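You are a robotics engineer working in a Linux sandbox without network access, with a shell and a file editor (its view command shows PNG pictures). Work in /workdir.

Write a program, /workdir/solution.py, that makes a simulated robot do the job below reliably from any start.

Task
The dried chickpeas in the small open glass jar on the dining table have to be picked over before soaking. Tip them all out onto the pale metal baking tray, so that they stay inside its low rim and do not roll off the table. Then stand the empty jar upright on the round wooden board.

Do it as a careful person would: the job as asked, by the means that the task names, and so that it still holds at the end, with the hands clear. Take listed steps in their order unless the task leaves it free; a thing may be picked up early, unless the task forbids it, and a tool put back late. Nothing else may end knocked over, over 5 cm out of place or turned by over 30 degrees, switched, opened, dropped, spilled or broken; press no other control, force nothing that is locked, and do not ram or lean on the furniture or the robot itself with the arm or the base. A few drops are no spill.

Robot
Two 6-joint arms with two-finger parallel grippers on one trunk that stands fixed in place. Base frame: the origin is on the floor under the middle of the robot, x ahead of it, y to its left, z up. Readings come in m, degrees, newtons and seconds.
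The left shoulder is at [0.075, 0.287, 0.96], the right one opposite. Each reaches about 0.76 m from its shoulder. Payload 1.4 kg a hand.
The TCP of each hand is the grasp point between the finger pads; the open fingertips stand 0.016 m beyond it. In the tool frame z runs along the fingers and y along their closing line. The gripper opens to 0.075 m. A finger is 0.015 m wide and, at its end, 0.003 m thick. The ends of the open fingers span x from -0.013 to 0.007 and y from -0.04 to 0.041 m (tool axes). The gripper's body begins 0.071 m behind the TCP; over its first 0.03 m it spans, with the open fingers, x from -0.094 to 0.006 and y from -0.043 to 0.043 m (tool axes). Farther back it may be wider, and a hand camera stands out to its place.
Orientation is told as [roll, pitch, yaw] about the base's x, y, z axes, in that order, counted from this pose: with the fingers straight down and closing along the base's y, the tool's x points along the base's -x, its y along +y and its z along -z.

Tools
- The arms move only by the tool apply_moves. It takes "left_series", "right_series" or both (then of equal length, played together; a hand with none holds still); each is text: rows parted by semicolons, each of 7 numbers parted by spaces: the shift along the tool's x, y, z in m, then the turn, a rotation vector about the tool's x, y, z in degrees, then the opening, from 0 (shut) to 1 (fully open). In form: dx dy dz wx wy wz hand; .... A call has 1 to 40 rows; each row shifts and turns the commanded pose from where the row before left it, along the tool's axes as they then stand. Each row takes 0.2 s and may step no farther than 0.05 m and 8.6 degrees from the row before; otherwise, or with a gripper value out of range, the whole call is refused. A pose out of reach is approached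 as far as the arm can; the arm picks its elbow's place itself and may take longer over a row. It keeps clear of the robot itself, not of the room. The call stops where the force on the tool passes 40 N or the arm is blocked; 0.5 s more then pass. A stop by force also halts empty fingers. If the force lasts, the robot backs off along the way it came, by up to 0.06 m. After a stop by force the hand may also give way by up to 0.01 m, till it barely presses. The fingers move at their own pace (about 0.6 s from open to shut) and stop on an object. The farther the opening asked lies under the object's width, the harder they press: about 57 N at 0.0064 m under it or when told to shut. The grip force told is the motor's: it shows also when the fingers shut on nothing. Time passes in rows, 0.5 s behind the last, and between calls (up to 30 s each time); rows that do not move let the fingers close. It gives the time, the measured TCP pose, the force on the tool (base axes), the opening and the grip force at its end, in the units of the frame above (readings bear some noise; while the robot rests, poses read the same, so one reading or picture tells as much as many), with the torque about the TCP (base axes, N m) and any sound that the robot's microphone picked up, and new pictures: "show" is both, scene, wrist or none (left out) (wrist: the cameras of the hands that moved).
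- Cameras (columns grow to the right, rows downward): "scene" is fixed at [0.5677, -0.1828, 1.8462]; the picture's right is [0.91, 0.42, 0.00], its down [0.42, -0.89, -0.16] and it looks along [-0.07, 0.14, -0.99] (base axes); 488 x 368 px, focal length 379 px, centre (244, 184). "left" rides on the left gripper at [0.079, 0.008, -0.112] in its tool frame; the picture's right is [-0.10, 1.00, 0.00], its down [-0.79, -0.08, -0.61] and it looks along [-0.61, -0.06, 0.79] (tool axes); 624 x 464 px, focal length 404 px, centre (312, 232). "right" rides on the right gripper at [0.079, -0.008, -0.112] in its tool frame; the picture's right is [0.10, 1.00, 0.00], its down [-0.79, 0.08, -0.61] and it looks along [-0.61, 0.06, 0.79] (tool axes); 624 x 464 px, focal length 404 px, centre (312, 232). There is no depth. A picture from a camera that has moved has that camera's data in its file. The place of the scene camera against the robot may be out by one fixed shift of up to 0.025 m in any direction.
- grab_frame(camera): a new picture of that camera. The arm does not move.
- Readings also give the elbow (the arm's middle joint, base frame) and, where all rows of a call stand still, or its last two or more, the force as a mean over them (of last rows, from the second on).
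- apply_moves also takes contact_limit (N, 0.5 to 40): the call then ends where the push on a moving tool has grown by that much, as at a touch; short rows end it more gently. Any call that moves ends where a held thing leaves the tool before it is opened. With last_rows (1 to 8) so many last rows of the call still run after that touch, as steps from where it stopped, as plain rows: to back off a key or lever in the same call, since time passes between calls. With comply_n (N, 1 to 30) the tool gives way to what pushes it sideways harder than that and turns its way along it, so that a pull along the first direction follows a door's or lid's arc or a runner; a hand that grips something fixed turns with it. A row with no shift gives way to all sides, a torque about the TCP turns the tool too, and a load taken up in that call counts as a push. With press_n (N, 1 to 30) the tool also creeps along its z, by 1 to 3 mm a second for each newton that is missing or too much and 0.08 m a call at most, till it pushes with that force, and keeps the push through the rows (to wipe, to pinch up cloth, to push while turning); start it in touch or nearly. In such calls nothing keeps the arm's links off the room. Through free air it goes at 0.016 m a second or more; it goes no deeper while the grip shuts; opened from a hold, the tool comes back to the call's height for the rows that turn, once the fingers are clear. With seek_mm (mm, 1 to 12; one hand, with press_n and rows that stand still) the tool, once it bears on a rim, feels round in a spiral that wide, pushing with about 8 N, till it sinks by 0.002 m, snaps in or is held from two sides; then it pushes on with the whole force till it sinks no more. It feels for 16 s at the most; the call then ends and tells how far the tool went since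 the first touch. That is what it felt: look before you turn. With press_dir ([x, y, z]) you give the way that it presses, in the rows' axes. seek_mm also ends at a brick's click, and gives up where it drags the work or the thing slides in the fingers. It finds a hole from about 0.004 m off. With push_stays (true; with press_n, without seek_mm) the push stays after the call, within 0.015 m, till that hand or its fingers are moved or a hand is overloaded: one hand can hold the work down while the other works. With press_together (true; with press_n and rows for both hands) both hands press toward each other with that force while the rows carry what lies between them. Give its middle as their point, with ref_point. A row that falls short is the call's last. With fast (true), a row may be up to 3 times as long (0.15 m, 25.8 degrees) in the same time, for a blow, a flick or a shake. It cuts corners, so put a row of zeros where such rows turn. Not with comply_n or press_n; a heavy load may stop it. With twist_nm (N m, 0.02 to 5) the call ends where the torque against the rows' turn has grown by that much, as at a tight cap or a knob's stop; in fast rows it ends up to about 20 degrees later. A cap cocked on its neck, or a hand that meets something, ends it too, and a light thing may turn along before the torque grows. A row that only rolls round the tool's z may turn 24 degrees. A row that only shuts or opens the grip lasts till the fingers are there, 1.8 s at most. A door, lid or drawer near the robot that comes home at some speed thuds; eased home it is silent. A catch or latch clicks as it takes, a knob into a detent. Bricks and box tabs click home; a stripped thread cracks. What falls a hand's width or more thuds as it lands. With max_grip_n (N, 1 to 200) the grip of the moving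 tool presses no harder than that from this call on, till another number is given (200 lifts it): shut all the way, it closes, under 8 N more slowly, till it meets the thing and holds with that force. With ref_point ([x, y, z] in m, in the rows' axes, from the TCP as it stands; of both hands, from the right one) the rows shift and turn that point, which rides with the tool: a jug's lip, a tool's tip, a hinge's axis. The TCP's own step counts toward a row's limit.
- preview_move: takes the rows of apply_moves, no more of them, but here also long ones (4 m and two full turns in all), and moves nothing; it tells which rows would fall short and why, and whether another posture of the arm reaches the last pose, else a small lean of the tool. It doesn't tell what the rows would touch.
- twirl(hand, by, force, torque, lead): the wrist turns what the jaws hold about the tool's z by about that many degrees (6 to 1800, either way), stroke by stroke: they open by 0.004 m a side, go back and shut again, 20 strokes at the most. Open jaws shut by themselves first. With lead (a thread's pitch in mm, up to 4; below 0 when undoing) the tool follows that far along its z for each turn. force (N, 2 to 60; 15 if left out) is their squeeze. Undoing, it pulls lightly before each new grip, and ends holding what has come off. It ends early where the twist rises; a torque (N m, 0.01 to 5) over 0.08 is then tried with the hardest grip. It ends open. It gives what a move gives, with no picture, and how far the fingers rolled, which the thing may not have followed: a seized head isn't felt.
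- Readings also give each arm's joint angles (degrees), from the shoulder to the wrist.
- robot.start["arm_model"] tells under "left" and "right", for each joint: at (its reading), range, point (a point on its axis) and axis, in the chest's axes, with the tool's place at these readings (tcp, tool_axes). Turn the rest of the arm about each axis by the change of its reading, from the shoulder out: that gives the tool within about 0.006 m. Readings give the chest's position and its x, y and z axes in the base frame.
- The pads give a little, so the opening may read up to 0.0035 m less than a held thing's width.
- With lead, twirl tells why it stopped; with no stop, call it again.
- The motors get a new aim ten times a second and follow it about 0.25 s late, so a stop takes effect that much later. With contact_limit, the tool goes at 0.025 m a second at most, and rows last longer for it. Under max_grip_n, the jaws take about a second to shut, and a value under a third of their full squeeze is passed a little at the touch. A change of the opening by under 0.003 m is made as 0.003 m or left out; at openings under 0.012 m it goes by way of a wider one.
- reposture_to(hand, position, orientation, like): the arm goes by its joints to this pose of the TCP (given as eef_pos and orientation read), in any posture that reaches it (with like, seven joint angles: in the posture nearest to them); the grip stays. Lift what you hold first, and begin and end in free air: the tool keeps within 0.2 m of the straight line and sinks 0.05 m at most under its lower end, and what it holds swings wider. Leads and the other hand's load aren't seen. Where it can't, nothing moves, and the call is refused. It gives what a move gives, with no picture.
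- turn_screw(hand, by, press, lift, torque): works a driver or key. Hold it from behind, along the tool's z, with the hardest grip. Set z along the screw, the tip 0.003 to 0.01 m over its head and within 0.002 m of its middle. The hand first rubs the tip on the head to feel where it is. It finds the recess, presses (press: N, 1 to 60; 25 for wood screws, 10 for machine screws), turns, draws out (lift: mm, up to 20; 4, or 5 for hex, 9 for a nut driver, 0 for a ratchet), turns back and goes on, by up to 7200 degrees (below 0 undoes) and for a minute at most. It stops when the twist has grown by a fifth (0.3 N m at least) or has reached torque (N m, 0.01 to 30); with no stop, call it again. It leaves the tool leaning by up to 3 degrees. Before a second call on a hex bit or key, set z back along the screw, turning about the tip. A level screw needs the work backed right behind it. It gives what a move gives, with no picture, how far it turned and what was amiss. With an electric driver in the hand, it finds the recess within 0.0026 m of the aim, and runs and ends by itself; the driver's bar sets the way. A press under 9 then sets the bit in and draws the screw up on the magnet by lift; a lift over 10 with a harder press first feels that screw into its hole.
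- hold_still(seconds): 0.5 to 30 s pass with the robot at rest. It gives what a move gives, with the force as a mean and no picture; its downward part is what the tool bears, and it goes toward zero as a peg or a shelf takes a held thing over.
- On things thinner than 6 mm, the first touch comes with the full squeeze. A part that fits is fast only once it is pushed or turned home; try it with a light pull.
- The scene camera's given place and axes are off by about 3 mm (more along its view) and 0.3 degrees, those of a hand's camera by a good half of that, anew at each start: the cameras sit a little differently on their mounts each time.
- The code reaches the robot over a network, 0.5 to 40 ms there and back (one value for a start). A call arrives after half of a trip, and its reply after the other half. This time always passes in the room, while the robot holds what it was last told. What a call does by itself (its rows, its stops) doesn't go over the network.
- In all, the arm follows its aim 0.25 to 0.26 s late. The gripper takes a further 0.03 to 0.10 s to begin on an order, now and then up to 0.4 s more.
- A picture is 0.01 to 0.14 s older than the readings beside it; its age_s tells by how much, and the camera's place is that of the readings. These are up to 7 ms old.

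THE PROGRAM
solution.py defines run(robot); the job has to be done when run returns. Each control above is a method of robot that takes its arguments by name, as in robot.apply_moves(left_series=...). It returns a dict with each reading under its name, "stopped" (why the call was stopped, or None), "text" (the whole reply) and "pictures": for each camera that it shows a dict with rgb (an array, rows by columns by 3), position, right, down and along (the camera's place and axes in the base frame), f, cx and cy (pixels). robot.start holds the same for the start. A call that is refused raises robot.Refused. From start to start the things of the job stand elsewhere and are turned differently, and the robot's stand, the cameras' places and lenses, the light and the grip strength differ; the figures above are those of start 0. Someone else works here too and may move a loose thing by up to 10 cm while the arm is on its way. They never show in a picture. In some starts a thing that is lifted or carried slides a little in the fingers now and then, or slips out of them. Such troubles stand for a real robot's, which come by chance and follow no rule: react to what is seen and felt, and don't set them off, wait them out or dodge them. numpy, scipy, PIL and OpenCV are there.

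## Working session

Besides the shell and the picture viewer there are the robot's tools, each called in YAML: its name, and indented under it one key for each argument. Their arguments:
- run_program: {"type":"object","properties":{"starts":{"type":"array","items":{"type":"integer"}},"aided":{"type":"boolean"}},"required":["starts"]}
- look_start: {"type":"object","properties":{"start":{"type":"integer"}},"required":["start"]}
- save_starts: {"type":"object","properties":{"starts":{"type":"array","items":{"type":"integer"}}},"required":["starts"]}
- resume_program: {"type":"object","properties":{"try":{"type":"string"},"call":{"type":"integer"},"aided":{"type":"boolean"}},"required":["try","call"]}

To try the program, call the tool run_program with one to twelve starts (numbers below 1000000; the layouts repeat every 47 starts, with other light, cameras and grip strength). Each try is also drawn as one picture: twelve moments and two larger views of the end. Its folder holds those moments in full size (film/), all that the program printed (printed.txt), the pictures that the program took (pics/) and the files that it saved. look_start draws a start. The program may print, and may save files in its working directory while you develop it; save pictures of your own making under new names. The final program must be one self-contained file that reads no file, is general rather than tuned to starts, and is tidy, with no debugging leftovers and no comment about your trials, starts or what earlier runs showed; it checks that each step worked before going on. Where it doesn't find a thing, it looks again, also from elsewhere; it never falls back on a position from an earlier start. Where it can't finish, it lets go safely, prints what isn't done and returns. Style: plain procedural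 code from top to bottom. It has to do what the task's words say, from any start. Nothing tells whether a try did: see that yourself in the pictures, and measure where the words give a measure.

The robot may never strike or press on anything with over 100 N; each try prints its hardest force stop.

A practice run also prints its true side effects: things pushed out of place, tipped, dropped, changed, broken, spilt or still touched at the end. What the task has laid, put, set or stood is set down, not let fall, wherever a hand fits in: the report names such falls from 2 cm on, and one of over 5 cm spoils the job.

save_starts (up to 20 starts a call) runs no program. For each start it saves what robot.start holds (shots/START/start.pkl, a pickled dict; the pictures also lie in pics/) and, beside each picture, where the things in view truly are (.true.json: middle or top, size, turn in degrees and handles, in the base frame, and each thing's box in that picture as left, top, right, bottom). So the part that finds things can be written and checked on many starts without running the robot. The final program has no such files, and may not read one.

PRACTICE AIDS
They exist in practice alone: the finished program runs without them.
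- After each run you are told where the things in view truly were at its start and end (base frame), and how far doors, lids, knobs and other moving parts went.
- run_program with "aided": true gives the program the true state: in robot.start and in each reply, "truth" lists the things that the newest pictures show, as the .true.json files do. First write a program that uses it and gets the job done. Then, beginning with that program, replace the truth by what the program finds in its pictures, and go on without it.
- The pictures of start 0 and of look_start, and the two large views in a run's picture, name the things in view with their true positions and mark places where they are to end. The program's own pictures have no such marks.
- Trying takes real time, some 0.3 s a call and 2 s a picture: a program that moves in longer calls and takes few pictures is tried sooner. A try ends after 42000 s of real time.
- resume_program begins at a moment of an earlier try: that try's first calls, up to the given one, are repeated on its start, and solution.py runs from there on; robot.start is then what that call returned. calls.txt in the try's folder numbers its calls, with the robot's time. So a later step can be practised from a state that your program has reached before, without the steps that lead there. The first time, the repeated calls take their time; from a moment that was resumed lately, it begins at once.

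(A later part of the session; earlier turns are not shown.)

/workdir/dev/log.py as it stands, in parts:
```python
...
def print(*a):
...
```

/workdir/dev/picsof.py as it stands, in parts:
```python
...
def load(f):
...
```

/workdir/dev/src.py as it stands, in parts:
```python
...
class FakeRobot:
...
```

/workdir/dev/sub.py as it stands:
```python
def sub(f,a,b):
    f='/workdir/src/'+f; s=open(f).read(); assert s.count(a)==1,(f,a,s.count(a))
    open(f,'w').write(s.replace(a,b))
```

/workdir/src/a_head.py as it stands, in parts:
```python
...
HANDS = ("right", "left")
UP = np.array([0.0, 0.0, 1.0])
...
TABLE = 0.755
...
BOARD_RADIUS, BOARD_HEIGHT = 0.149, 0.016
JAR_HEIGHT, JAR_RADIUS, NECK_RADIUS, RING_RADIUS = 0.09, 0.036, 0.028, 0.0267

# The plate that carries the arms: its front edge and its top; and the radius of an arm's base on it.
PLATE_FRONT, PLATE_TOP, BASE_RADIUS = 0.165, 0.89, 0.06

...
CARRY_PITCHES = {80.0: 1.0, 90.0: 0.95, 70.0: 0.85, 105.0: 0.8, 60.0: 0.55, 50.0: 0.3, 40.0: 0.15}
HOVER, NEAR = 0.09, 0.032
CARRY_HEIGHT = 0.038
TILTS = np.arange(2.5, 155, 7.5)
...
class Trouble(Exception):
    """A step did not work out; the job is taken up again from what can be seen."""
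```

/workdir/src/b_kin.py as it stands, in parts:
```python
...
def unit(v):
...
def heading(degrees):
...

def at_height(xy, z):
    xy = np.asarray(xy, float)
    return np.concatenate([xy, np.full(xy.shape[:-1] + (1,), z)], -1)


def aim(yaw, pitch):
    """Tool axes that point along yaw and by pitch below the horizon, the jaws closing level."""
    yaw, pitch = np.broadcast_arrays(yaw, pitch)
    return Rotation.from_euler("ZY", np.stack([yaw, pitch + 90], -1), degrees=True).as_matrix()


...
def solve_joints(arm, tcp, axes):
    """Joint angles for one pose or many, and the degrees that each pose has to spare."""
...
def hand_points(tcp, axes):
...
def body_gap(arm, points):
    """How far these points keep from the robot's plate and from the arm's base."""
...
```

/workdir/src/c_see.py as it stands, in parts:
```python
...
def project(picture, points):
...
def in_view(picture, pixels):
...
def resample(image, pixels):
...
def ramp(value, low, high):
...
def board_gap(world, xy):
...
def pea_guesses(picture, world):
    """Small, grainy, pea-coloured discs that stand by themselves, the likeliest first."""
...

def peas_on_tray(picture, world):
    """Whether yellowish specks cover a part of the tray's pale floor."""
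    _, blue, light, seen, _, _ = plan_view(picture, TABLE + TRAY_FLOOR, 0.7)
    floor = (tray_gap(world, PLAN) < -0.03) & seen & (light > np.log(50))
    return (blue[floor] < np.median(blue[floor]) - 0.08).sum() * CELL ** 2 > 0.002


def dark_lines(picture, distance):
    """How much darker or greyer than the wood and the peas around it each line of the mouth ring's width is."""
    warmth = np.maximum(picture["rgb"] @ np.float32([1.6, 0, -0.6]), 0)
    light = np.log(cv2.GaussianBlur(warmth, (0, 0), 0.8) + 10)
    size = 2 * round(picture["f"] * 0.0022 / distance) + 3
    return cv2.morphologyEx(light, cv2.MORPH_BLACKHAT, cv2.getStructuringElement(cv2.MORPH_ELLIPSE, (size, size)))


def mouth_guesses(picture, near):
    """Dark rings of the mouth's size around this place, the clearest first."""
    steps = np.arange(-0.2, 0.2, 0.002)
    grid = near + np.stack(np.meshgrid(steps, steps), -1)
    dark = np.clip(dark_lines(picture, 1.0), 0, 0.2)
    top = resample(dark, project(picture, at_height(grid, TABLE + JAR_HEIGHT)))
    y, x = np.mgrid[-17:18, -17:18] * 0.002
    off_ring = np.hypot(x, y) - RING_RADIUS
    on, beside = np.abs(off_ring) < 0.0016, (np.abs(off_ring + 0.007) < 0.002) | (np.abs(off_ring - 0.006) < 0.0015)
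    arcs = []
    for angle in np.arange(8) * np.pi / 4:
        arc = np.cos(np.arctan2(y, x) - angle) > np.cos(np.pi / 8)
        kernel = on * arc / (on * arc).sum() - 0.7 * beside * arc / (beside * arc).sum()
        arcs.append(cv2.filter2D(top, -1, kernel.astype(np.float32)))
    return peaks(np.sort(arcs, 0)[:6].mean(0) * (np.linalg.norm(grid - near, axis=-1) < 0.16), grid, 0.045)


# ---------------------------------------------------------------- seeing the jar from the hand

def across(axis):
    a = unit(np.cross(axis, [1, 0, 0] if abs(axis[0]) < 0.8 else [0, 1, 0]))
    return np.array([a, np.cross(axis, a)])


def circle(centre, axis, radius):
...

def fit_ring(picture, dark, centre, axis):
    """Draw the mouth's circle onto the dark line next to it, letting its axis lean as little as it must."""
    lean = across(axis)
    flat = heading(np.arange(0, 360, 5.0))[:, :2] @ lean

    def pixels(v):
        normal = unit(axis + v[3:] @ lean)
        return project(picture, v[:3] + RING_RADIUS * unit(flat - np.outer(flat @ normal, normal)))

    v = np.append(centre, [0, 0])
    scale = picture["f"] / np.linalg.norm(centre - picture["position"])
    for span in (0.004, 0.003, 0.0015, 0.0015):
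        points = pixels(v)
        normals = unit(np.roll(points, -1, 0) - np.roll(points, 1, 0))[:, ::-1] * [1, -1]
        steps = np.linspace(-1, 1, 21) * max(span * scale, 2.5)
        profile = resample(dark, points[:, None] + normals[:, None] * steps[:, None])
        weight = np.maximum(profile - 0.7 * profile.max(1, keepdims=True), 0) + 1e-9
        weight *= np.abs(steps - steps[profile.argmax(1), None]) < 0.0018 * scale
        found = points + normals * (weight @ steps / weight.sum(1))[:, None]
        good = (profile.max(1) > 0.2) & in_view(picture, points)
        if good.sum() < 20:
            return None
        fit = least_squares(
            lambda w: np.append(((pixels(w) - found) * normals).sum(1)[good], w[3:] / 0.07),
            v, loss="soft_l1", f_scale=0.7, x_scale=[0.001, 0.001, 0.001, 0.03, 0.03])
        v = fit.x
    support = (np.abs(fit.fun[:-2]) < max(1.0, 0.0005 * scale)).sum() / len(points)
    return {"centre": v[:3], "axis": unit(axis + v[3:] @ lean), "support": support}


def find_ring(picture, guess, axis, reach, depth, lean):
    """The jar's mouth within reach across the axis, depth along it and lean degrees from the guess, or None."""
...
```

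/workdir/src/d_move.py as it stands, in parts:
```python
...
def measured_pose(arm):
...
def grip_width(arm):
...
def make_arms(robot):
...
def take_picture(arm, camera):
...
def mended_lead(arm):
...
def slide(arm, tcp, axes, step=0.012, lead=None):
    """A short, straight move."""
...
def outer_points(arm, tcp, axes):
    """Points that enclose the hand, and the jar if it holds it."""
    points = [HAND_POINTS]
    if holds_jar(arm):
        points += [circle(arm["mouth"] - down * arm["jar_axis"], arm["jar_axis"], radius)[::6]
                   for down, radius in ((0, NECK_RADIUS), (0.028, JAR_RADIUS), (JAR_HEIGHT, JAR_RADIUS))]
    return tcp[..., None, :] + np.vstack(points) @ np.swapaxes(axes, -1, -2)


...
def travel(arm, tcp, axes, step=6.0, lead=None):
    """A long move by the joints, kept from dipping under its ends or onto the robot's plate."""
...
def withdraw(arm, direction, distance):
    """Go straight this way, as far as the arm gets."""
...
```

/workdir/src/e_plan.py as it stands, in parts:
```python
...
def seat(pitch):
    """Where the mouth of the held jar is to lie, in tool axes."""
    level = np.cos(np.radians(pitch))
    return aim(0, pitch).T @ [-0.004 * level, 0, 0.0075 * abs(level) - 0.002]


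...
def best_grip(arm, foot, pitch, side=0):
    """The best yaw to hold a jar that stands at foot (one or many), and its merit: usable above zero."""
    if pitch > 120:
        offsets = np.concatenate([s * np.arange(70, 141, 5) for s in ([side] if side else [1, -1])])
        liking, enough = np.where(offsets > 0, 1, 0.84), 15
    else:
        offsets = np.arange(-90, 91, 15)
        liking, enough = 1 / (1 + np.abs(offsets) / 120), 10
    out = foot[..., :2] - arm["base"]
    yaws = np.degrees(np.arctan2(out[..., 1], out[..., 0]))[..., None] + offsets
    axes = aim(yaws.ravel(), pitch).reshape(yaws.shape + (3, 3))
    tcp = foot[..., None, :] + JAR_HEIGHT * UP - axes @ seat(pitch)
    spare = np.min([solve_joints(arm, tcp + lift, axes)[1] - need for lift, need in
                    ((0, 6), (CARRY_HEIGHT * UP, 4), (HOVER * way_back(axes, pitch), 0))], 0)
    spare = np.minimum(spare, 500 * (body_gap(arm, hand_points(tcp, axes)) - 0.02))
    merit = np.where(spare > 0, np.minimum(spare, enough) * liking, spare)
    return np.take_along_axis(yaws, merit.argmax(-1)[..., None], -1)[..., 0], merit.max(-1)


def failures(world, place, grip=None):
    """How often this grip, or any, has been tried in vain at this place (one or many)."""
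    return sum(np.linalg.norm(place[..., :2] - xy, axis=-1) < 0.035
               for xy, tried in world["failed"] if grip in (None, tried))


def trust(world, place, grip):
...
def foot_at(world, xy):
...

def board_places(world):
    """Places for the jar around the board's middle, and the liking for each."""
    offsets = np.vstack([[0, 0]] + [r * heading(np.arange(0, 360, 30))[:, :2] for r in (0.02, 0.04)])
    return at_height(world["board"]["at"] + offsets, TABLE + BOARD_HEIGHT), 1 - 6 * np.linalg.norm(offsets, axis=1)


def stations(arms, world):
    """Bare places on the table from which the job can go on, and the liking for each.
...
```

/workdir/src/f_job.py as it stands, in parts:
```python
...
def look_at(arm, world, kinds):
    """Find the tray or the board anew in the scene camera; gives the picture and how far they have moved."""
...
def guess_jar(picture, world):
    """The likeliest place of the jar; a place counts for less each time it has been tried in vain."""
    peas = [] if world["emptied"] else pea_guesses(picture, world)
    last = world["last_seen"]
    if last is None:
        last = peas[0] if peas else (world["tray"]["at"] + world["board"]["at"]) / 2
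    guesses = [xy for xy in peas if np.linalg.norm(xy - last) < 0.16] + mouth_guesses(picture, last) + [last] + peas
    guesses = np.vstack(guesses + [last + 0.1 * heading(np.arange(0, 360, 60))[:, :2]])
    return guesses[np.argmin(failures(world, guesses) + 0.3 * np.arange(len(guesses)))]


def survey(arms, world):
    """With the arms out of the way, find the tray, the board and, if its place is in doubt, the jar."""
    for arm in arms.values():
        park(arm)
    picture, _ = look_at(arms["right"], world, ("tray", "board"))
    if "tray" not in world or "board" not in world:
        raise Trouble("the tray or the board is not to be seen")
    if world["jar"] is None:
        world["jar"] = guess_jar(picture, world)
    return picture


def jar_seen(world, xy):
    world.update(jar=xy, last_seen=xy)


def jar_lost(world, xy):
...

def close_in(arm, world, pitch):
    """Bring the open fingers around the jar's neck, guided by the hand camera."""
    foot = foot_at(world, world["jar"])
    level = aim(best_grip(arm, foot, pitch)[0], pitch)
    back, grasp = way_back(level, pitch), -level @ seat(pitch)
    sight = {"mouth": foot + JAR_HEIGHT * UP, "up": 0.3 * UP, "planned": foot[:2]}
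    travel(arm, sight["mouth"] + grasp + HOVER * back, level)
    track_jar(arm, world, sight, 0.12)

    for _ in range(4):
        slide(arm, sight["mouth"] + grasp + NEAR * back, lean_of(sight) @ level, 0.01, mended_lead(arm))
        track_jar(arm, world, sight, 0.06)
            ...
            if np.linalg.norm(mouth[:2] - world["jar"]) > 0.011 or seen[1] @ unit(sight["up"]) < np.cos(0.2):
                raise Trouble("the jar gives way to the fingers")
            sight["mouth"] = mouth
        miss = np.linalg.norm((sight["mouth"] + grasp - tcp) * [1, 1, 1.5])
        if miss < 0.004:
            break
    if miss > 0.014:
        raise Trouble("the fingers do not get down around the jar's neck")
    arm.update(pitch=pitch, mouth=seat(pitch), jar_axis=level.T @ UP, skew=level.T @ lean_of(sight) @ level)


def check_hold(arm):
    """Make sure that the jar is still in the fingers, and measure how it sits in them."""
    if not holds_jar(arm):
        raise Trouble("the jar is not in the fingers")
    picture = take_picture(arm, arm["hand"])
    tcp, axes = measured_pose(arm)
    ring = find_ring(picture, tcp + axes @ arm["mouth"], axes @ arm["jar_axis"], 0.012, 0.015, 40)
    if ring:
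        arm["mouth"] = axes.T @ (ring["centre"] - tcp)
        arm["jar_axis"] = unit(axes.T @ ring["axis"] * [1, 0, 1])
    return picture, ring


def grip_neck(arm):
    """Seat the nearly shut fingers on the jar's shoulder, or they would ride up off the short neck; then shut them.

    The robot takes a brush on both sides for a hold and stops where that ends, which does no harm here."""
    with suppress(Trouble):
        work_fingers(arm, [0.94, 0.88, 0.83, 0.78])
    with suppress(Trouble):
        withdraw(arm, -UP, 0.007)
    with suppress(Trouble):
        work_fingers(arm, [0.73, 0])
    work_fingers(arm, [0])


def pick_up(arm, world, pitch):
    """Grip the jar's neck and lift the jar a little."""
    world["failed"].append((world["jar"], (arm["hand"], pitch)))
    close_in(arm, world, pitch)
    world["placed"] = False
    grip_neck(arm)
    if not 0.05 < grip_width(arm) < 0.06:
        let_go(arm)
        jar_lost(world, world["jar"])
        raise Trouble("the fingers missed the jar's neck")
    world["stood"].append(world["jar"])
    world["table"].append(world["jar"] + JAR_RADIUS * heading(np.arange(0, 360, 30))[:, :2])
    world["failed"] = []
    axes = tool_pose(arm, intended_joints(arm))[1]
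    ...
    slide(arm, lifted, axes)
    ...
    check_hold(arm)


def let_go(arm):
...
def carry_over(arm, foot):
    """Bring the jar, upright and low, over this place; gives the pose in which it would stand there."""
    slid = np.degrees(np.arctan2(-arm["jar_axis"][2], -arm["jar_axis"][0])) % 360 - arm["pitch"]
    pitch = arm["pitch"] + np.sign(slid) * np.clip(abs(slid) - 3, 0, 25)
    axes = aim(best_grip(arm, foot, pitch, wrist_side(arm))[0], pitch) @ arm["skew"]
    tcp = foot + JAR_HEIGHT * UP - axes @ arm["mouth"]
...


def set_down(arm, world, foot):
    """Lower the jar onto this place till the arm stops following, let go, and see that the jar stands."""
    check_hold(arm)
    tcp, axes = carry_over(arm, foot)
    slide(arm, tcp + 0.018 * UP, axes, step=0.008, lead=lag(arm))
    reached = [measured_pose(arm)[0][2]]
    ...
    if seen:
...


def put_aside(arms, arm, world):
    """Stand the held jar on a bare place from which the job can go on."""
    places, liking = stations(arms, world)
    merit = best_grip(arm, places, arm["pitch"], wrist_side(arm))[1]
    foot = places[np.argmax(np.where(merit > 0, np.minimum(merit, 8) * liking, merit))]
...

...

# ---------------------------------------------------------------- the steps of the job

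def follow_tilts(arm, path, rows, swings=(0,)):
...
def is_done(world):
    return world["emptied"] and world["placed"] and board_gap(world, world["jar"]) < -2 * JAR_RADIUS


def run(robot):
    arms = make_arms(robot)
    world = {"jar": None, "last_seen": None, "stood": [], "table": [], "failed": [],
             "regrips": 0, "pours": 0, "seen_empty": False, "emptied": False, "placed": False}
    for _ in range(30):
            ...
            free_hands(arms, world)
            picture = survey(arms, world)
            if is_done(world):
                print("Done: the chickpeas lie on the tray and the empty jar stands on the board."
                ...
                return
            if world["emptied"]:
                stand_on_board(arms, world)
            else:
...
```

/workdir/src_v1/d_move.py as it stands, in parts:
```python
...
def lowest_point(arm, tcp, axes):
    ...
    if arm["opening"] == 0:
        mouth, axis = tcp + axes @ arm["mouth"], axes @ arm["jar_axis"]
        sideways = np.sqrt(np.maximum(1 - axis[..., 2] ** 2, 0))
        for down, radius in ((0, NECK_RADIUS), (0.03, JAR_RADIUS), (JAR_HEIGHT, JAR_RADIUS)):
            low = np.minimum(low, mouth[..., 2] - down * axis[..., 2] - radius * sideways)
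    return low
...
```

View /workdir/pics/a3.png

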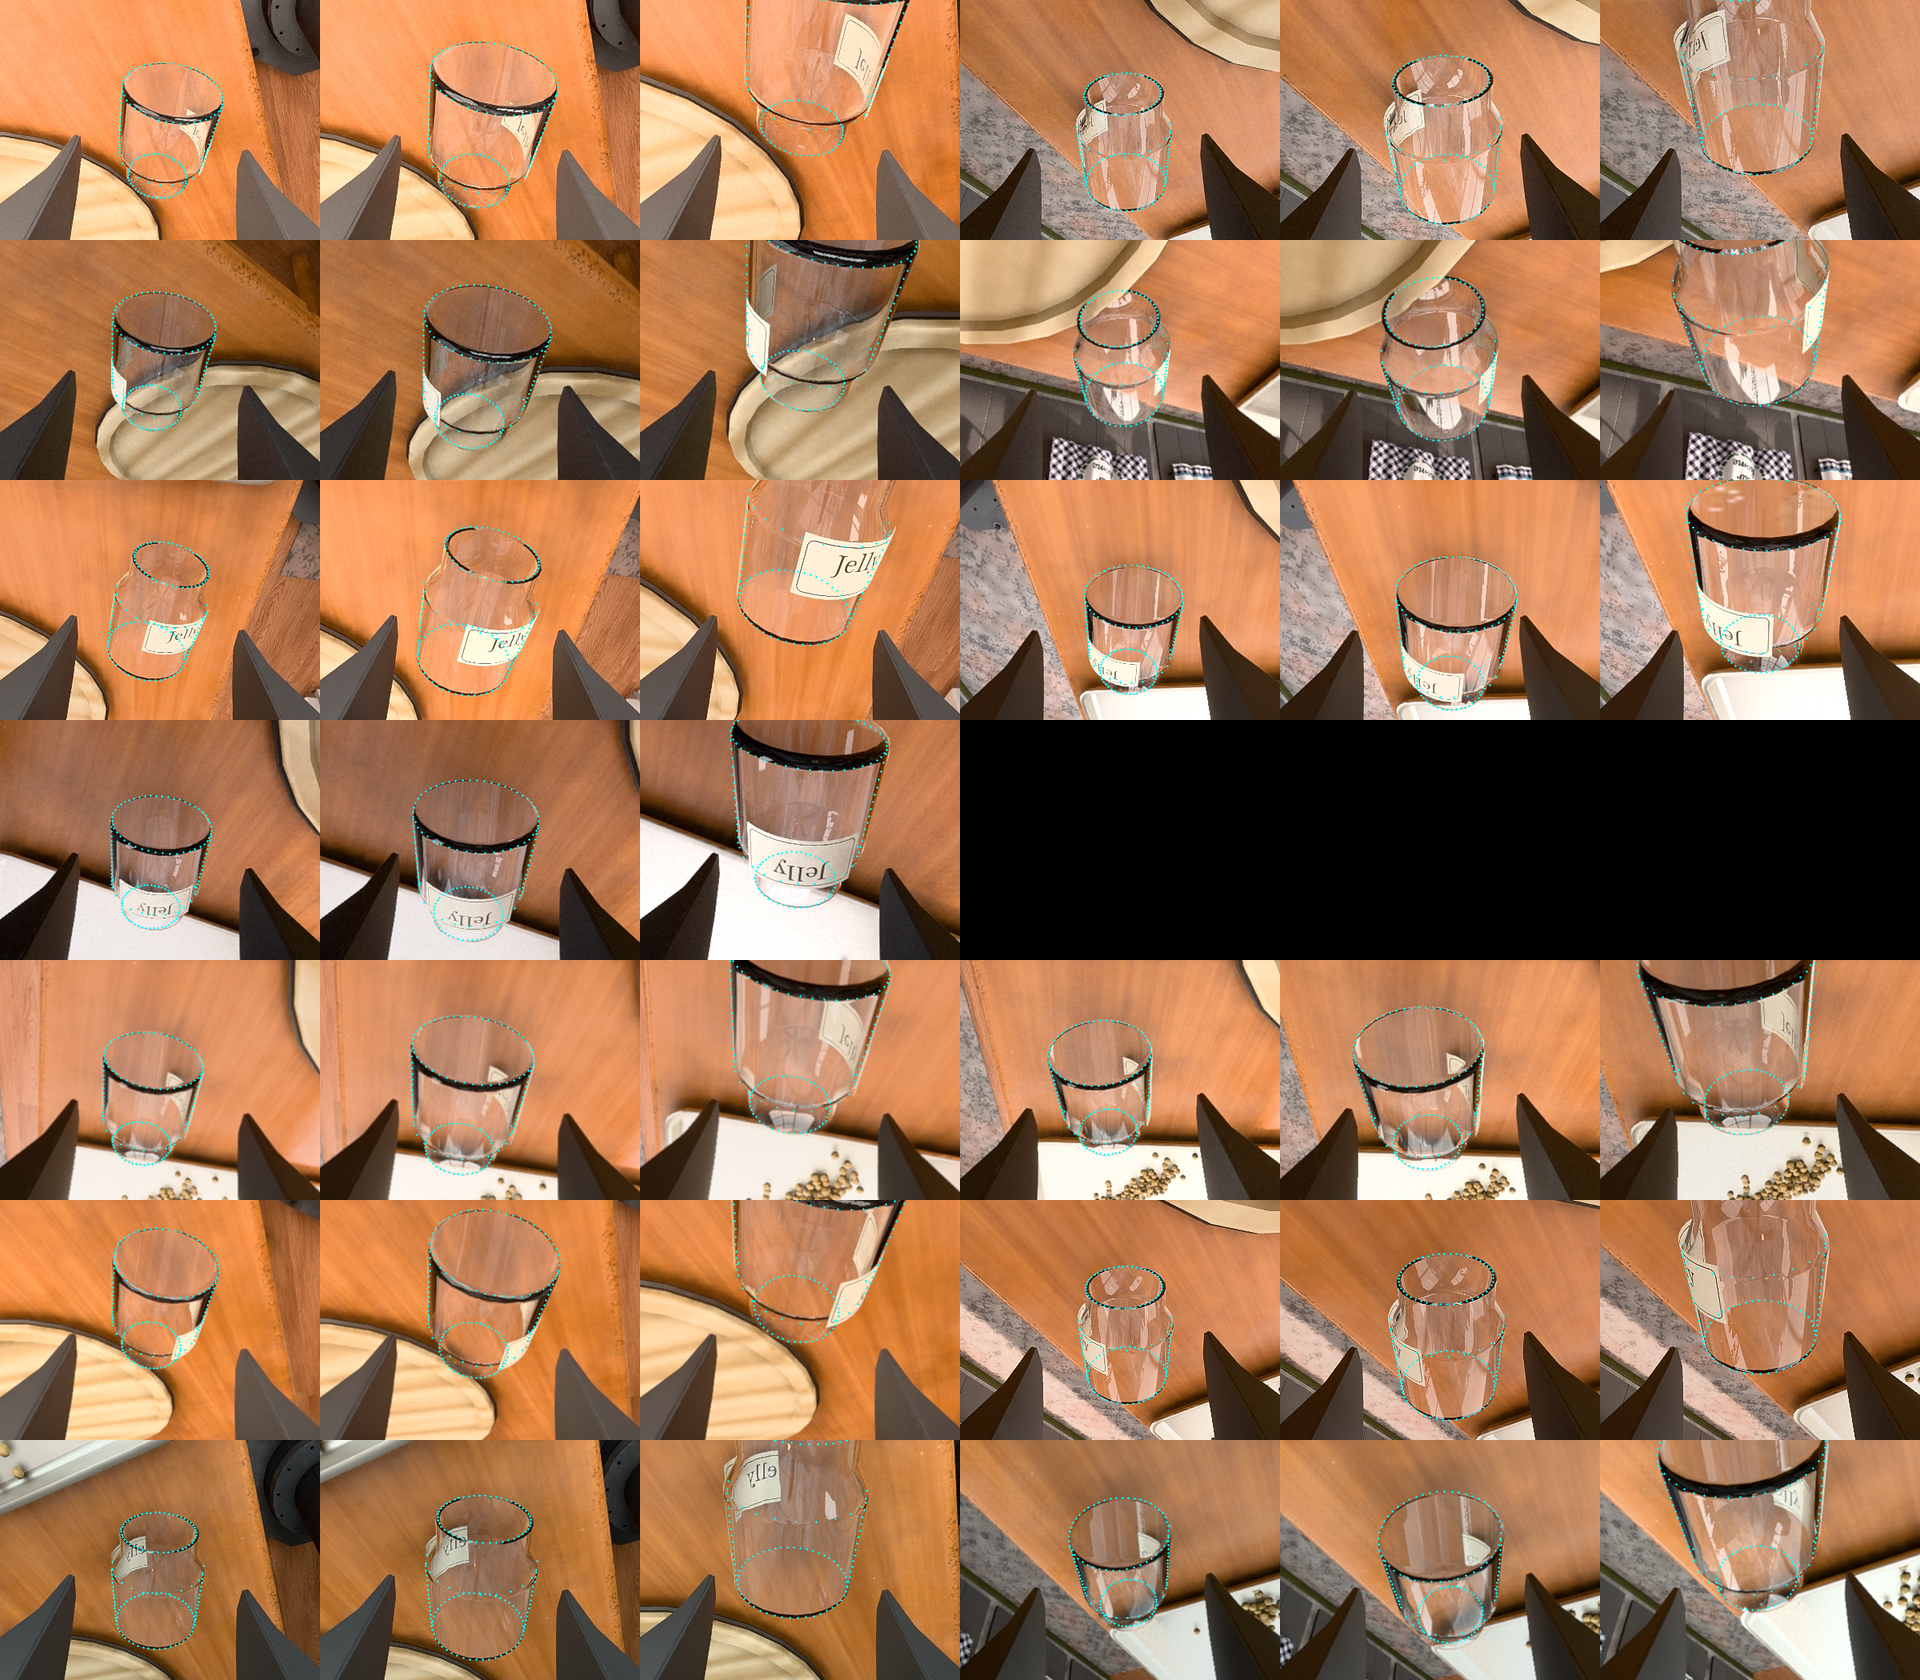

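```bash
cd /workdir; cp -r src src_v3; cd dev; cat > ed1.py <<'E'
from sub import sub
import re
sub('a_head.py','''JAR_HEIGHT, JAR_RADIUS, NECK_RADIUS, RING_RADIUS = 0.09, 0.036, 0.028, 0.0267
''','''JAR_HEIGHT, JAR_RADIUS, NECK_RADIUS, RING_RADIUS = 0.09, 0.036, 0.028, 0.0267
# The jar's radius at places along its axis, from its middle toward its mouth.
JAR_PROFILE = ((-0.045, JAR_RADIUS), (0.017, JAR_RADIUS), (0.029, NECK_RADIUS), (0.045, NECK_RADIUS))
''')
sub('a_head.py','''HOVER, NEAR = 0.09, 0.032
''','''# The same for a jar that has fallen over, told as the pitch that the hand has once the jar is upright.
RIGHTING_PITCHES = {150.0: 1.0, 160.0: 0.8, 140.0: 0.8, 20.0: 0.9, 10.0: 0.8, 0.0: 0.6, -8.0: 0.3}
LEAST_PITCH = 24.0
# Where the middle of a fallen jar lies for the first look at it, in tool axes.
FIRST_LOOK = np.array([-0.045, 0.0, 0.13])
HOVER, NEAR = 0.09, 0.032
''')
s=open('/workdir/src/c_see.py').read()
a=s.index('def dark_lines'); b=s.index('def mouth_guesses'); c=s.index('# ---------------------------------------------------------------- seeing the jar from the hand')
dark=s[a:b]
d=s.index('def across'); e=s.index('def fit_ring')
geo=s[d:e]
new='''def log_colours(picture):
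    return np.log(cv2.GaussianBlur(picture["rgb"].astype(np.float32), (0, 0), 0.9) + 10)


def edge_field(image, faint):
    """The edges' directions as doubled angles, which makes both signs alike; full length well above faint."""
    dy, dx = np.gradient(np.atleast_3d(image), axis=(0, 1))
    field = np.stack([(dx * dx - dy * dy).sum(-1), (2 * dx * dy).sum(-1)], -1)
    return field / (np.linalg.norm(field, axis=-1, keepdims=True) + faint ** 2)


def jar_silhouette(picture, centre, axis):
    hoops = np.array([circle(centre + along * axis, axis, radius) for along, radius in JAR_PROFILE])
    hoops = np.rint(16 * (project(picture, hoops) - project(picture, centre) + 30)).astype(np.int32)
    mask = np.zeros((61, 61), np.uint8)
    for pair in zip(hoops, hoops[1:]):
        cv2.fillConvexPoly(mask, cv2.convexHull(np.vstack(pair)), 255, cv2.LINE_AA, 4)
    return mask / np.float32(255)


def changed_guesses(picture, earlier, near):
    """Places and axes at which the jar's outline encloses a patch that differs from all earlier pictures."""
    now = log_colours(picture)
    change = ramp(np.abs(now - [log_colours(p) for p in earlier]).max(-1).min(0), 0.04, 0.14)
    edges = edge_field(now, 0.02) * cv2.dilate(change, np.ones((3, 3)))[..., None]
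    steps = np.arange(-0.4, 0.4, 0.003)
    grid = near + np.stack(np.meshgrid(steps, steps), -1)
    pixels = project(picture, at_height(grid, TABLE + 0.04))
    nearness = ramp(np.linalg.norm(grid - near, axis=-1), 1.0, 0.12) * in_view(picture, pixels)
    matches = []
    for axis in [UP, *heading(np.arange(0, 360, 7.5))]:
        mask = jar_silhouette(picture, at_height(near, TABLE + 0.04), axis)
        rim, step = edge_field(cv2.GaussianBlur(mask, (0, 0), 0.6), 0.25), mask - cv2.GaussianBlur(mask, (0, 0), 2.5)
        fit = (0.25 * cv2.filter2D(change, -1, step) / step[step > 0].sum()
               + 0.75 * sum(cv2.filter2D(edges[..., i], -1, rim[..., i]) for i in (0, 1))
               / np.linalg.norm(rim, axis=-1).sum())
        score = resample(fit * cv2.filter2D(change, -1, mask / mask.sum()), pixels) * nearness
        matches.append((score.max(), grid.reshape(-1, 2)[score.argmax()], axis))
    best = [matches[0], max(matches[1:], key=lambda match: match[0])]
    return [(xy, axis) for score, xy, axis in sorted(best, key=lambda match: -match[0]) if score > 0.22]


'''
s=s[:a]+new+s[c:d]+dark+s[e:]
s+='''

def jar_wires():
    """Points on the lying jar's rims and sides, and each a little farther along its line; x is the axis."""
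    angles = np.arange(0, 360, 7.5) + np.array([[0], [1]])
    hoops = [np.roll(radius * heading(part) + along * UP, 1, -1) for along, radius, part in
             ((-0.0445, 0.0355, angles), (0.0165, 0.0355, angles[:, :25:2]), (0.045, RING_RADIUS, angles))]
    along = np.arange(-0.042, 0.016, 0.004)[:, None] + [[[0]], [[0.001]]]
    return np.concatenate(hoops + [along * [1, 0, 0] + [0, side, 0.008] for side in (-0.035, 0.035)], 1)


def find_lying(picture, centre, axis, reach):
    """The lying jar's pose near this one whose lines best follow the picture's edges: fit, middle and axis."""
    edges, wires, chance = edge_field(log_colours(picture), 0.02), jar_wires(), np.random.default_rng(0)
    first = np.append(centre, [np.arctan2(axis[1], axis[0]), -np.arcsin(axis[2])])
    moves = np.zeros((1, 5))
    for share in 0.7 ** np.arange(10):
        moves = (moves[:, None] + share * chance.normal(size=(len(moves), 6000 // len(moves), 5))).reshape(-1, 5)
        poses = first + moves * reach * [1, 1, 0.6, 5, 3.5]
        frames = Rotation.from_euler("ZY", poses[:, 3:]).as_matrix().swapaxes(1, 2)
        pixels, onward = (project(picture, poses[:, None, :3] + points @ frames) for points in wires)
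        dx, dy = np.moveaxis(unit(onward - pixels), -1, 0)
        field = resample(cv2.GaussianBlur(edges, (0, 0), 1.2 + 5 * share), pixels)
        fit = ((field[..., 0] * (dy * dy - dx * dx) - field[..., 1] * 2 * dx * dy) * in_view(picture, pixels)).mean(1)
        order = np.argsort(fit * (0.02 * (moves ** 2).sum(1) - 1))
        moves = moves[order[:60]]
    return fit[order[0]], poses[order[0], :3], frames[order[0], 0]
'''
open('/workdir/src/c_see.py','w').write(s)
sub('b_kin.py','def at_height(',geo+'def at_height(')
sub('d_move.py','''        points += [circle(arm["mouth"] - down * arm["jar_axis"], arm["jar_axis"], radius)[::6]
                   for down, radius in ((0, NECK_RADIUS), (0.028, JAR_RADIUS), (JAR_HEIGHT, JAR_RADIUS))]
''','''        points += [circle(arm["mouth"] + (along - JAR_HEIGHT / 2) * arm["jar_axis"], arm["jar_axis"], radius)[::6]
                   for along, radius in JAR_PROFILE]
''')
sub('e_plan.py','''def failures(world''','''def righting_grip(centre, axis, pitch):
    """The pose in which the hand holds a lying jar just as it would hold a standing one at this pitch."""
    side = 1 if pitch < 90 else -1
    axes = aim(np.degrees(np.arctan2(side * axis[1], side * axis[0])), pitch + side * np.degrees(np.arccos(axis[2])))
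    return centre + JAR_HEIGHT / 2 * axis - axes @ seat(pitch), axes


def righting_merit(arm, centre, axis, pitch, places):
    """The merit of taking the lying jar by this grip and standing it on one of these places."""
    tcp, axes = righting_grip(centre, axis, pitch)
    way = np.array([centre - axes @ FIRST_LOOK, tcp + CARRY_HEIGHT * UP, tcp])
    spare = np.minimum(solve_joints(arm, way, np.array([axes] * 3))[1] - [0, 3, 5],
                       500 * (body_gap(arm, hand_points(way, axes)) - 0.015))
    return min(spare.min(), best_grip(arm, places, max(pitch, LEAST_PITCH))[1].max(), 6)


def failures(world''')

sub('f_job.py','''    """The likeliest place of the jar; a place counts for less each time it has been tried in vain."""
    peas = [] if world["emptied"] else pea_guesses(picture, world)
    last = world["last_seen"]
    if last is None:
        last = peas[0] if peas else (world["tray"]["at"] + world["board"]["at"]) / 2
    guesses = [xy for xy in peas if np.linalg.norm(xy - last) < 0.16] + mouth_guesses(picture, last) + [last] + peas
    guesses = np.vstack(guesses + [last + 0.1 * heading(np.arange(0, 360, 60))[:, :2]])
    return guesses[np.argmin(failures(world, guesses) + 0.3 * np.arange(len(guesses)))]
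''','''    """The likeliest place and axis of the jar; a place counts for less each time it has been tried in vain."""
    peas = [] if world["emptied"] else pea_guesses(picture, world)
    last = world["last_seen"]
    if last is None:
        last = peas[0] if peas else (world["tray"]["at"] + world["board"]["at"]) / 2
    places = [xy for xy in peas if np.linalg.norm(xy - last) < 0.16] + [last] + peas
    places += list(last + 0.1 * heading(np.arange(0, 360, 60))[:, :2])
    guesses = changed_guesses(picture, world["earlier"], last) if world["earlier"] else []
    guesses += [(xy, UP) for xy in places]
    return guesses[np.argmin([failures(world, xy) + 0.3 * rank for rank, (xy, _) in enumerate(guesses)])]
''')
sub('f_job.py','''    picture, _ = look_at(arms["right"], world, ("tray", "board"))
''','''    world["picture"], _ = look_at(arms["right"], world, ("tray", "board"))
''')
sub('f_job.py','''        world["jar"] = guess_jar(picture, world)
    return picture


def jar_seen(world, xy):
    world.update(jar=xy, last_seen=xy)
''','''        world["jar"], world["axis"] = guess_jar(world["picture"], world)


def jar_stands(world):
    return world["axis"][2] == 1


def jar_seen(world, xy, axis=UP):
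    world.update(jar=xy, last_seen=xy, axis=axis)
''')
sub('f_job.py','''def check_hold(arm):''','''def close_in_lying(arm, world, pitch):
    """Bring the open fingers down around the neck of the lying jar, guided by the hand camera."""
    centre, axis = foot_at(world, world["jar"]) + JAR_RADIUS * UP, world["axis"]
    axes = righting_grip(centre, axis, pitch)[1]
    travel(arm, centre - axes @ FIRST_LOOK, axes)
    picture = take_picture(arm, arm["hand"])
    fit, centre, axis = max((find_lying(picture, centre, way, 0.02) for way in (axis, -axis)), key=lambda f: f[0])
    if fit < 0.45:
        world["axis"] = UP
        raise Trouble("no jar lies where it was expected")
    as_planned = axis @ world["axis"] > 0
    jar_seen(world, centre[:2], unit(axis * [1, 1, 0]))
    if not as_planned:
        raise Trouble("the jar lies the other way round")

    for height in (0.07, 0.04, 0.035, 0.005, 0):
        tcp, axes = righting_grip(centre, axis, pitch)
        slide(arm, tcp + height * UP, axes, 0.01, mended_lead(arm))
        if height > 0.01:
            _, centre, axis = find_lying(take_picture(arm, arm["hand"]), centre, axis, 0.005)
    if np.linalg.norm(measured_pose(arm)[0] - tcp) > 0.012:
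        jar_lost(world, centre[:2])
        raise Trouble("the fingers do not get down around the jar's neck")
    arm.update(pitch=max(pitch, LEAST_PITCH), mouth=seat(pitch), jar_axis=axes.T @ axis, skew=np.eye(3))


def check_hold(arm):''')
sub('f_job.py','''    ring = find_ring(picture, tcp + axes @ arm["mouth"], axes @ arm["jar_axis"], 0.012, 0.015, 40)
    if ring:
''','''    mouth, axis = tcp + axes @ arm["mouth"], axes @ arm["jar_axis"]
    ring = find_ring(picture, mouth, axis, 0.012, 0.015, 40) if (picture["position"] - mouth) @ axis > 0 else None
    if ring:
''')
sub('f_job.py','''        withdraw(arm, -UP, 0.007)
''','''        withdraw(arm, -world["axis"], 0.007)
''')
sub('f_job.py','def grip_neck(arm):','def grip_neck(arm, world):')
sub('f_job.py','''    close_in(arm, world, pitch)
    world["placed"] = False
    grip_neck(arm)
''','''    if jar_stands(world):
        close_in(arm, world, pitch)
    else:
        close_in_lying(arm, world, pitch)
    world["placed"] = False
    grip_neck(arm, world)
''')
sub('f_job.py','''    world["stood"].append(world["jar"])
    world["table"].append(world["jar"] + JAR_RADIUS * heading(np.arange(0, 360, 30))[:, :2])
''','''    if jar_stands(world):
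        world["earlier"].append(world["picture"])
        world["stood"].append(world["jar"])
        world["table"].append(world["jar"] + JAR_RADIUS * heading(np.arange(0, 360, 30))[:, :2])
''')
sub('f_job.py','''    slid = np.degrees(np.arctan2(-arm["jar_axis"][2], -arm["jar_axis"][0])) % 360 - arm["pitch"]
    pitch = arm["pitch"] + np.sign(slid) * np.clip(abs(slid) - 3, 0, 25)
''','''    slid = 90 + np.degrees(np.arctan2(arm["jar_axis"][0], -arm["jar_axis"][2])) - arm["pitch"]
    pitch = max(arm["pitch"] + np.sign(slid) * np.clip(abs(slid) - 3, 0, 25), LEAST_PITCH)
''')
sub('f_job.py','''# ---------------------------------------------------------------- the steps of the job
''','''def stand_up(arms, world):
    """Take a jar that has fallen over by its neck, and stand it on a bare place."""
    centre, places = foot_at(world, world["jar"]) + JAR_RADIUS * UP, stations(arms, world)[0]
    ways = []
    for hand in HANDS:
        for pitch, quality in RIGHTING_PITCHES.items():
            merit = righting_merit(arms[hand], centre, world["axis"], pitch, places)
            ways.append((merit * quality * trust(world, centre, (hand, pitch)) if merit > 0 else merit, hand, pitch))
    merit, hand, pitch = max(ways)
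    if merit < -5:
        world["failed"].append((world["jar"], None))
        world["axis"] = UP
        raise Trouble("the fallen jar is out of reach")
    pick_up(arms[hand], world, pitch)
    put_aside(arms, arms[hand], world)


# ---------------------------------------------------------------- the steps of the job
''')
sub('f_job.py','''    return world["emptied"] and world["placed"] and board_gap(world, world["jar"]) < -2 * JAR_RADIUS
''','''    on_board = jar_stands(world) and board_gap(world, world["jar"]) < -2 * JAR_RADIUS
    return world["emptied"] and world["placed"] and on_board
''')
sub('f_job.py','''    world = {"jar": None, "last_seen": None, "stood": [], "table": [], "failed": [],
''','''    world = {"jar": None, "axis": UP, "last_seen": None, "earlier": [], "stood": [], "table": [], "failed": [],
''')
sub('f_job.py','''            picture = survey(arms, world)
''','''            survey(arms, world)
''')
sub('f_job.py','peas_on_tray(picture, world)','peas_on_tray(world["picture"], world)')
sub('f_job.py','''            if world["emptied"]:
                stand_on_board''','''            if not jar_stands(world):
                stand_up(arms, world)
            elif world["emptied"]:
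                stand_on_board''')
E
python3 ed1.py
cat > t_right.py <<'E'
from src import *
import pickle,glob
st=pickle.load(open(sorted(glob.glob('../shots/*/start.pkl'))[0],'rb'))
arms=make_arms(FakeRobot(st)); print(arms['right']['range'],arms['right']['base'])
for p in (150,152,80,20,0,-8):
    a=aim(0,p).T@UP; print(p,90+np.degrees(np.arctan2(a[0],-a[2])))
for P in (24,30,150,160,140):
    print(P,[int(best_grip(arms['right'],np.array([0.075+r,-0.287,TABLE]),P)[1]) for r in np.arange(0.2,0.8,0.05)])
places=at_height([[0.45,0],[0.4,-0.2],[0.5,-0.1]],TABLE)
for xy in ((0.3,0),(0.4,0),(0.5,0),(0.6,0),(0.65,0.1),(0.3,-0.35),(0.45,-0.3),(0.55,-0.3),(0.45,-0.52),(0.65,-0.4)):
    row=[]
    for th in range(0,360,30):
        ways=[]
        for h in HANDS:
            for P,q in RIGHTING_PITCHES.items():
                m=righting_merit(arms[h],at_height(xy,TABLE+JAR_RADIUS),heading(float(th)),P,places); ways.append((m*q if m>0 else m,h,P))
        m,h,P=max(ways); row.append('%s%-4d%5.1f'%(h[0],P,m))
    print('%-14s'%str(xy),' | '.join(row))
E
python3 t_right.py
```

```text
[[-148.  173.]
 [ -88.  118.]
 [   2.  175.]
 [ -88.   88.]
 [   2.  178.]
 [-118.  118.]] [ 0.06 -0.3 ]
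150 150.0
152 152.0
80 80.0
20 19.999999999999986
0 -1.4210854715202004e-14
-8 -8.000000000000014
24 [-11, 5, 7, 8, 10, 10, 10, 10, 10, 10, 9, -45, -88]
30 [-8, 7, 7, 10, 10, 10, 10, 10, 10, 10, -20, -60, -104]
150 [9, 15, 15, 15, 15, 15, 15, 5, -6, -24, -37, -68, -112]
160 [7, 14, 15, 15, 13, 12, 12, 5, -15, -26, -40, -60, -104]
140 [10, 15, 15, 15, 15, 15, 15, 7, -9, -24, -42, -83, -129]
(0.3, 0)       r10    4.8 | l20    5.4 | l150   6.0 | l150   6.0 | l150   5.9 | r-8   -6.3 | l0   -10.8 | l-8   -6.3 | r150   5.9 | r150   6.0 | r150   6.0 | r20    5.4
(0.4, 0)       r-8    1.8 | l0     3.6 | l150   6.0 | l150   6.0 | l150   6.0 | r150   6.0 | r150   6.0 | r150   6.0 | r150   6.0 | r150   6.0 | r150   6.0 | r0     3.6
(0.5, 0)       r-8  -57.5 | l-8  -42.6 | l10  -40.5 | l150   6.0 | l150   6.0 | r150   6.0 | r150   6.0 | r150   6.0 | r150   6.0 | r150   6.0 | r10  -40.4 | r-8  -42.4
(0.6, 0)       r-8  -135.9 | l-8  -120.0 | l0   -113.6 | l140 -36.6 | l150   6.0 | l150   6.0 | r150   6.0 | r150   6.0 | r150   6.0 | r140 -36.5 | r0   -113.5 | r-8  -119.8
(0.65, 0.1)    l-8  -144.4 | l-8  -131.4 | l-8  -110.5 | l140 -71.1 | l140   4.8 | l150   6.0 | l150   6.0 | l140  -3.0 | r140 -48.7 | r140 -103.5 | l-8  -135.6 | l-8  -145.9
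(0.3, -0.35)   r20    5.4 | r20    5.4 | r20    5.4 | r20    5.4 | r150   5.9 | r160 -15.3 | r160 -21.2 | r160 -15.3 | r150   5.9 | r20    5.4 | r20    5.4 | r20    5.4
(0.45, -0.3)   r0     3.6 | r0     3.6 | r10    4.8 | r20    5.4 | r150   6.0 | r150   6.0 | r150   6.0 | r150   6.0 | r150   6.0 | r20    5.4 | r10    4.8 | r0     3.6
(0.55, -0.3)   r-8  -29.6 | r-8  -24.9 | r-8    0.6 | r0    -3.3 | r150   6.0 | r150   6.0 | r150   6.0 | r150   6.0 | r150   6.0 | r0    -3.3 | r-8    0.6 | r-8  -24.9
(0.45, -0.52)  r-8    1.8 | r0     3.6 | r20    5.4 | r150   6.0 | r150   6.0 | r150   6.0 | r150   6.0 | r150   6.0 | r20    5.4 | r0     3.6 | r-8    1.8 | r-8    1.8
(0.65, -0.4)   r-8  -122.5 | r-8  -113.1 | r-8  -94.9 | r150 -83.1 | r140   4.8 | r150   6.0 | r150   6.0 | r150   6.0 | r140 -46.3 | r-8  -89.9 | r-8  -107.4 | r-8  -120.4
```

```bash
cd /workdir/dev; cat > ed2.py <<'E'
from sub import sub
sub('a_head.py','''# The same for a jar that has fallen over, told as the pitch that the hand has once the jar is upright.
RIGHTING_PITCHES = {150.0: 1.0, 160.0: 0.8, 140.0: 0.8, 20.0: 0.9, 10.0: 0.8, 0.0: 0.6, -8.0: 0.3}
LEAST_PITCH = 24.0
''','''# The same for a jar that has fallen over, told as the pitch that the hand would have with the jar upright.
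# Pitches below zero take the jar by its body and serve only to lay it down within better reach.
RIGHTING_PITCHES = {150.0: 1.0, 20.0: 0.9, 140.0: 0.8, 165.0: 0.8, 10.0: 0.8, 0.0: 0.6, 130.0: 0.5, 180.0: 0.5}
TURNING_PITCHES = {-20.0: 0.2, -35.0: 0.2, -48.0: 0.15}
# Between these pitches the hand keeps off the table when it stands the jar down.
STANDING_PITCHES = (24.0, 158.0)
''')
sub('e_plan.py','''    return aim(0, pitch).T @ [-0.004 * level, 0, 0.0075 * abs(level) - 0.002]
''','''    return aim(0, pitch).T @ [-0.004 * level, 0, 0.055 if pitch < 0 else 0.0075 * abs(level) - 0.002]
''')
sub('e_plan.py','''    if pitch > 120:
        offsets =''','''    pitch = np.clip(pitch, *STANDING_PITCHES)
    if pitch > 120:
        offsets =''')
s=open('/workdir/src/e_plan.py').read()
a=s.index('def righting_grip'); b=s.index('def failures(')
s=s[:a]+s[b:]
s=s.replace('''def board_places(world):''','''def lying_grip(centre, axis, pitch):
    """The pose in which the hand holds a lying jar (one or many) just as it would hold a standing one."""
    side = 1 if pitch < 90 else -1
    axes = aim(np.degrees(np.arctan2(side * axis[..., 1], side * axis[..., 0])),
               pitch + side * np.degrees(np.arccos(axis[..., 2])))
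    return centre + JAR_HEIGHT / 2 * axis - axes @ seat(pitch), axes


def lying_merit(arm, centre, axis, pitch):
    """The merit of this grip on a lying jar (one or many): usable above zero."""
    tcp, axes = lying_grip(centre, axis, pitch)
    return np.min([np.clip(solve_joints(arm, place, axes)[1] - need, None,
                           np.minimum(500 * (body_gap(arm, hand_points(place, axes)) - 0.015), 8))
                   for place, need in ((tcp, 5), (tcp + CARRY_HEIGHT * UP, 3), (centre - axes @ FIRST_LOOK, 0))], 0)


def best_lying_grip(arms, world, centre, axis, pitches):
    """The merit of taking up the lying jar (one or many) at any of these pitches; the best hand and pitch."""
    merits, grips, places = [], [], stations(arms, world)[0]
    for hand in HANDS:
        for pitch, quality in pitches.items():
            merit = lying_merit(arms[hand], centre, axis, pitch)
            merit = np.minimum(merit, best_grip(arms[hand], places, pitch)[1].max())
            merits.append(np.where(merit > 0, merit * quality * trust(world, centre, (hand, pitch)), merit))
            grips.append((hand, pitch))
    return np.max(merits, 0), grips[np.argmax([merit.max() for merit in merits])]


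def board_places(world):''')
open('/workdir/src/e_plan.py','w').write(s)
s=open('/workdir/src/f_job.py').read()
s=s.replace('righting_grip','lying_grip')
a=s.index('def stand_up'); b=s.index('# ---------------------------------------------------------------- the steps of the job')
s=s[:a]+'''def stand_up(arms, world):
    """Take up a jar that has fallen over and put it on a bare place, upright if the grip allows."""
    centre = foot_at(world, world["jar"]) + JAR_RADIUS * UP
    merit, (hand, pitch) = best_lying_grip(arms, world, centre, world["axis"], RIGHTING_PITCHES | TURNING_PITCHES)
    if merit < -5:
        world["failed"].append((world["jar"], None))
        world["axis"] = UP
        raise Trouble("the fallen jar is out of reach")
    pick_up(arms[hand], world, pitch)
    put_aside(arms, arms[hand], world)


'''+s[b:]
open('/workdir/src/f_job.py','w').write(s)
sub('f_job.py','arm.update(pitch=max(pitch, LEAST_PITCH), mouth','arm.update(pitch=pitch, mouth')
sub('f_job.py','''    pitch = max(arm["pitch"] + np.sign(slid) * np.clip(abs(slid) - 3, 0, 25), LEAST_PITCH)
''','''    pitch = np.clip(arm["pitch"] + np.sign(slid) * np.clip(abs(slid) - 3, 0, 25), *STANDING_PITCHES)
''')
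sub('f_job.py','''    if not 0.05 < grip_width(arm) < 0.06:
''','''    if not 0.05 < grip_width(arm) < (0.074 if pitch < 0 else 0.06):
''')
sub('f_job.py','''def set_down(arm, world, foot):
    """Lower the jar onto this place till the arm stops following, let go, and see that the jar stands."""
    check_hold(arm)
    tcp, axes = carry_over(arm, foot)
    slide(arm''','''def touch_down(arm, tcp, axes):
    """Lower the jar toward this pose, or beyond it, till the arm stops following."""
    slide(arm''')
sub('f_job.py','''        raise Trouble("the jar is not in the fingers")
    tcp, axes = measured_pose(arm)
    sight =''','''        raise Trouble("the jar is not in the fingers")


def set_down(arm, world, foot):
    """Stand the jar on this place, let go, and see that it stands."""
    check_hold(arm)
    touch_down(arm, *carry_over(arm, foot))
    tcp, axes = measured_pose(arm)
    sight =''')
sub('f_job.py','''def put_aside(arms, arm, world):
    """Stand the held jar on a bare place from which the job can go on."""
    places, liking = stations(arms, world)
''','''def lay_down(arms, arm, world):
    """Lay the jar that is held by its body on a bare place, so that a hand can get at its neck."""
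    places, liking = stations(arms, world)
    centres, ways = np.broadcast_arrays(places[:, None] + JAR_RADIUS * UP, heading(np.arange(0, 360, 10)))
    onward = np.min([best_lying_grip(arms, world, centres, np.roll(ways, k, 1), RIGHTING_PITCHES)[0]
                     for k in (-1, 1)], 0)
    merit = np.minimum(lying_merit(arm, centres, ways, arm["pitch"]), onward)
    best = np.unravel_index(np.argmax(np.where(merit > 0, merit * liking[:, None], merit)), merit.shape)
    tcp, axes = lying_grip(centres[best], ways[best], arm["pitch"])
    travel(arm, tcp + CARRY_HEIGHT * UP, axes, step=4)
    touch_down(arm, tcp, axes)
    jar_seen(world, centres[best][:2], ways[best])
    let_go(arm)


def put_aside(arms, arm, world):
    """Put the held jar on a bare place from which the job can go on."""
    if arm["pitch"] < 0:
        lay_down(arms, arm, world)
        return
    places, liking = stations(arms, world)
''')
sub('b_kin.py','''    return Rotation.from_euler("ZY", np.stack([yaw, pitch + 90], -1), degrees=True).as_matrix()
''','''    angles = np.stack([yaw, pitch + 90], -1).reshape(-1, 2)
    return Rotation.from_euler("ZY", angles, degrees=True).as_matrix().reshape(yaw.shape + (3, 3))
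''')
sub('e_plan.py','aim(yaws.ravel(), pitch).reshape(yaws.shape + (3, 3))','aim(yaws, pitch)')
E
python3 ed2.py
cat > t_right.py <<'E'
from src import *
import pickle,glob
st=pickle.load(open(sorted(glob.glob('../shots/*/start.pkl'))[0],'rb'))
arms=make_arms(FakeRobot(st))
places=at_height([[0.45,0],[0.4,-0.2],[0.5,-0.1]],TABLE)
def stations(a,w): return places,np.ones(3)
world={'failed':[]}
for xy in ((0.25,0),(0.3,0),(0.4,0),(0.5,0),(0.6,0),(0.65,0.1),(0.3,-0.35),(0.45,-0.3),(0.55,-0.3),(0.45,-0.52),(0.65,-0.4)):
    row=[]
    for th in range(0,360,30):
        m,(h,P)=best_lying_grip(arms,world,at_height(xy,TABLE+JAR_RADIUS),heading(float(th)),RIGHTING_PITCHES|TURNING_PITCHES); row.append('%s%-4d%5.1f'%(h[0],P,m))
    print('%-14s'%str(xy),' | '.join(row))
E
python3 t_right.py; python3 --version; python3 -c "import scipy; print(scipy.__version__)"
```

```text
Python 3.13.15
1.16.1Traceback (most recent call last):
  File "/workdir/dev/t_right.py", line 11, in <module>
    m,(h,P)=best_lying_grip(arms,world,at_height(xy,TABLE+JAR_RADIUS),heading(float(th)),RIGHTING_PITCHES|TURNING_PITCHES); row.append('%s%-4d%5.1f'%(h[0],P,m))
            ~~~~~~~~~~~~~~~^^^^^^^^^^^^^^^^^^^^^^^^^^^^^^^^^^^^^^^^^^^^^^^^^^^^^^^^^^^^^^^^^^^^^^^^^^^^^^^^^^^^^^^^^^^^^^^
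  File "/workdir/src/e_plan.py", line 82, in best_lying_grip
    merits, grips, places = [], [], stations(arms, world)[0]
                                    ~~~~~~~~^^^^^^^^^^^^^
  File "/workdir/src/e_plan.py", line 103, in stations
    hull = ConvexHull(np.vstack(world["table"])).equations
                                ~~~~~^^^^^^^^^
KeyError: 'table'
```

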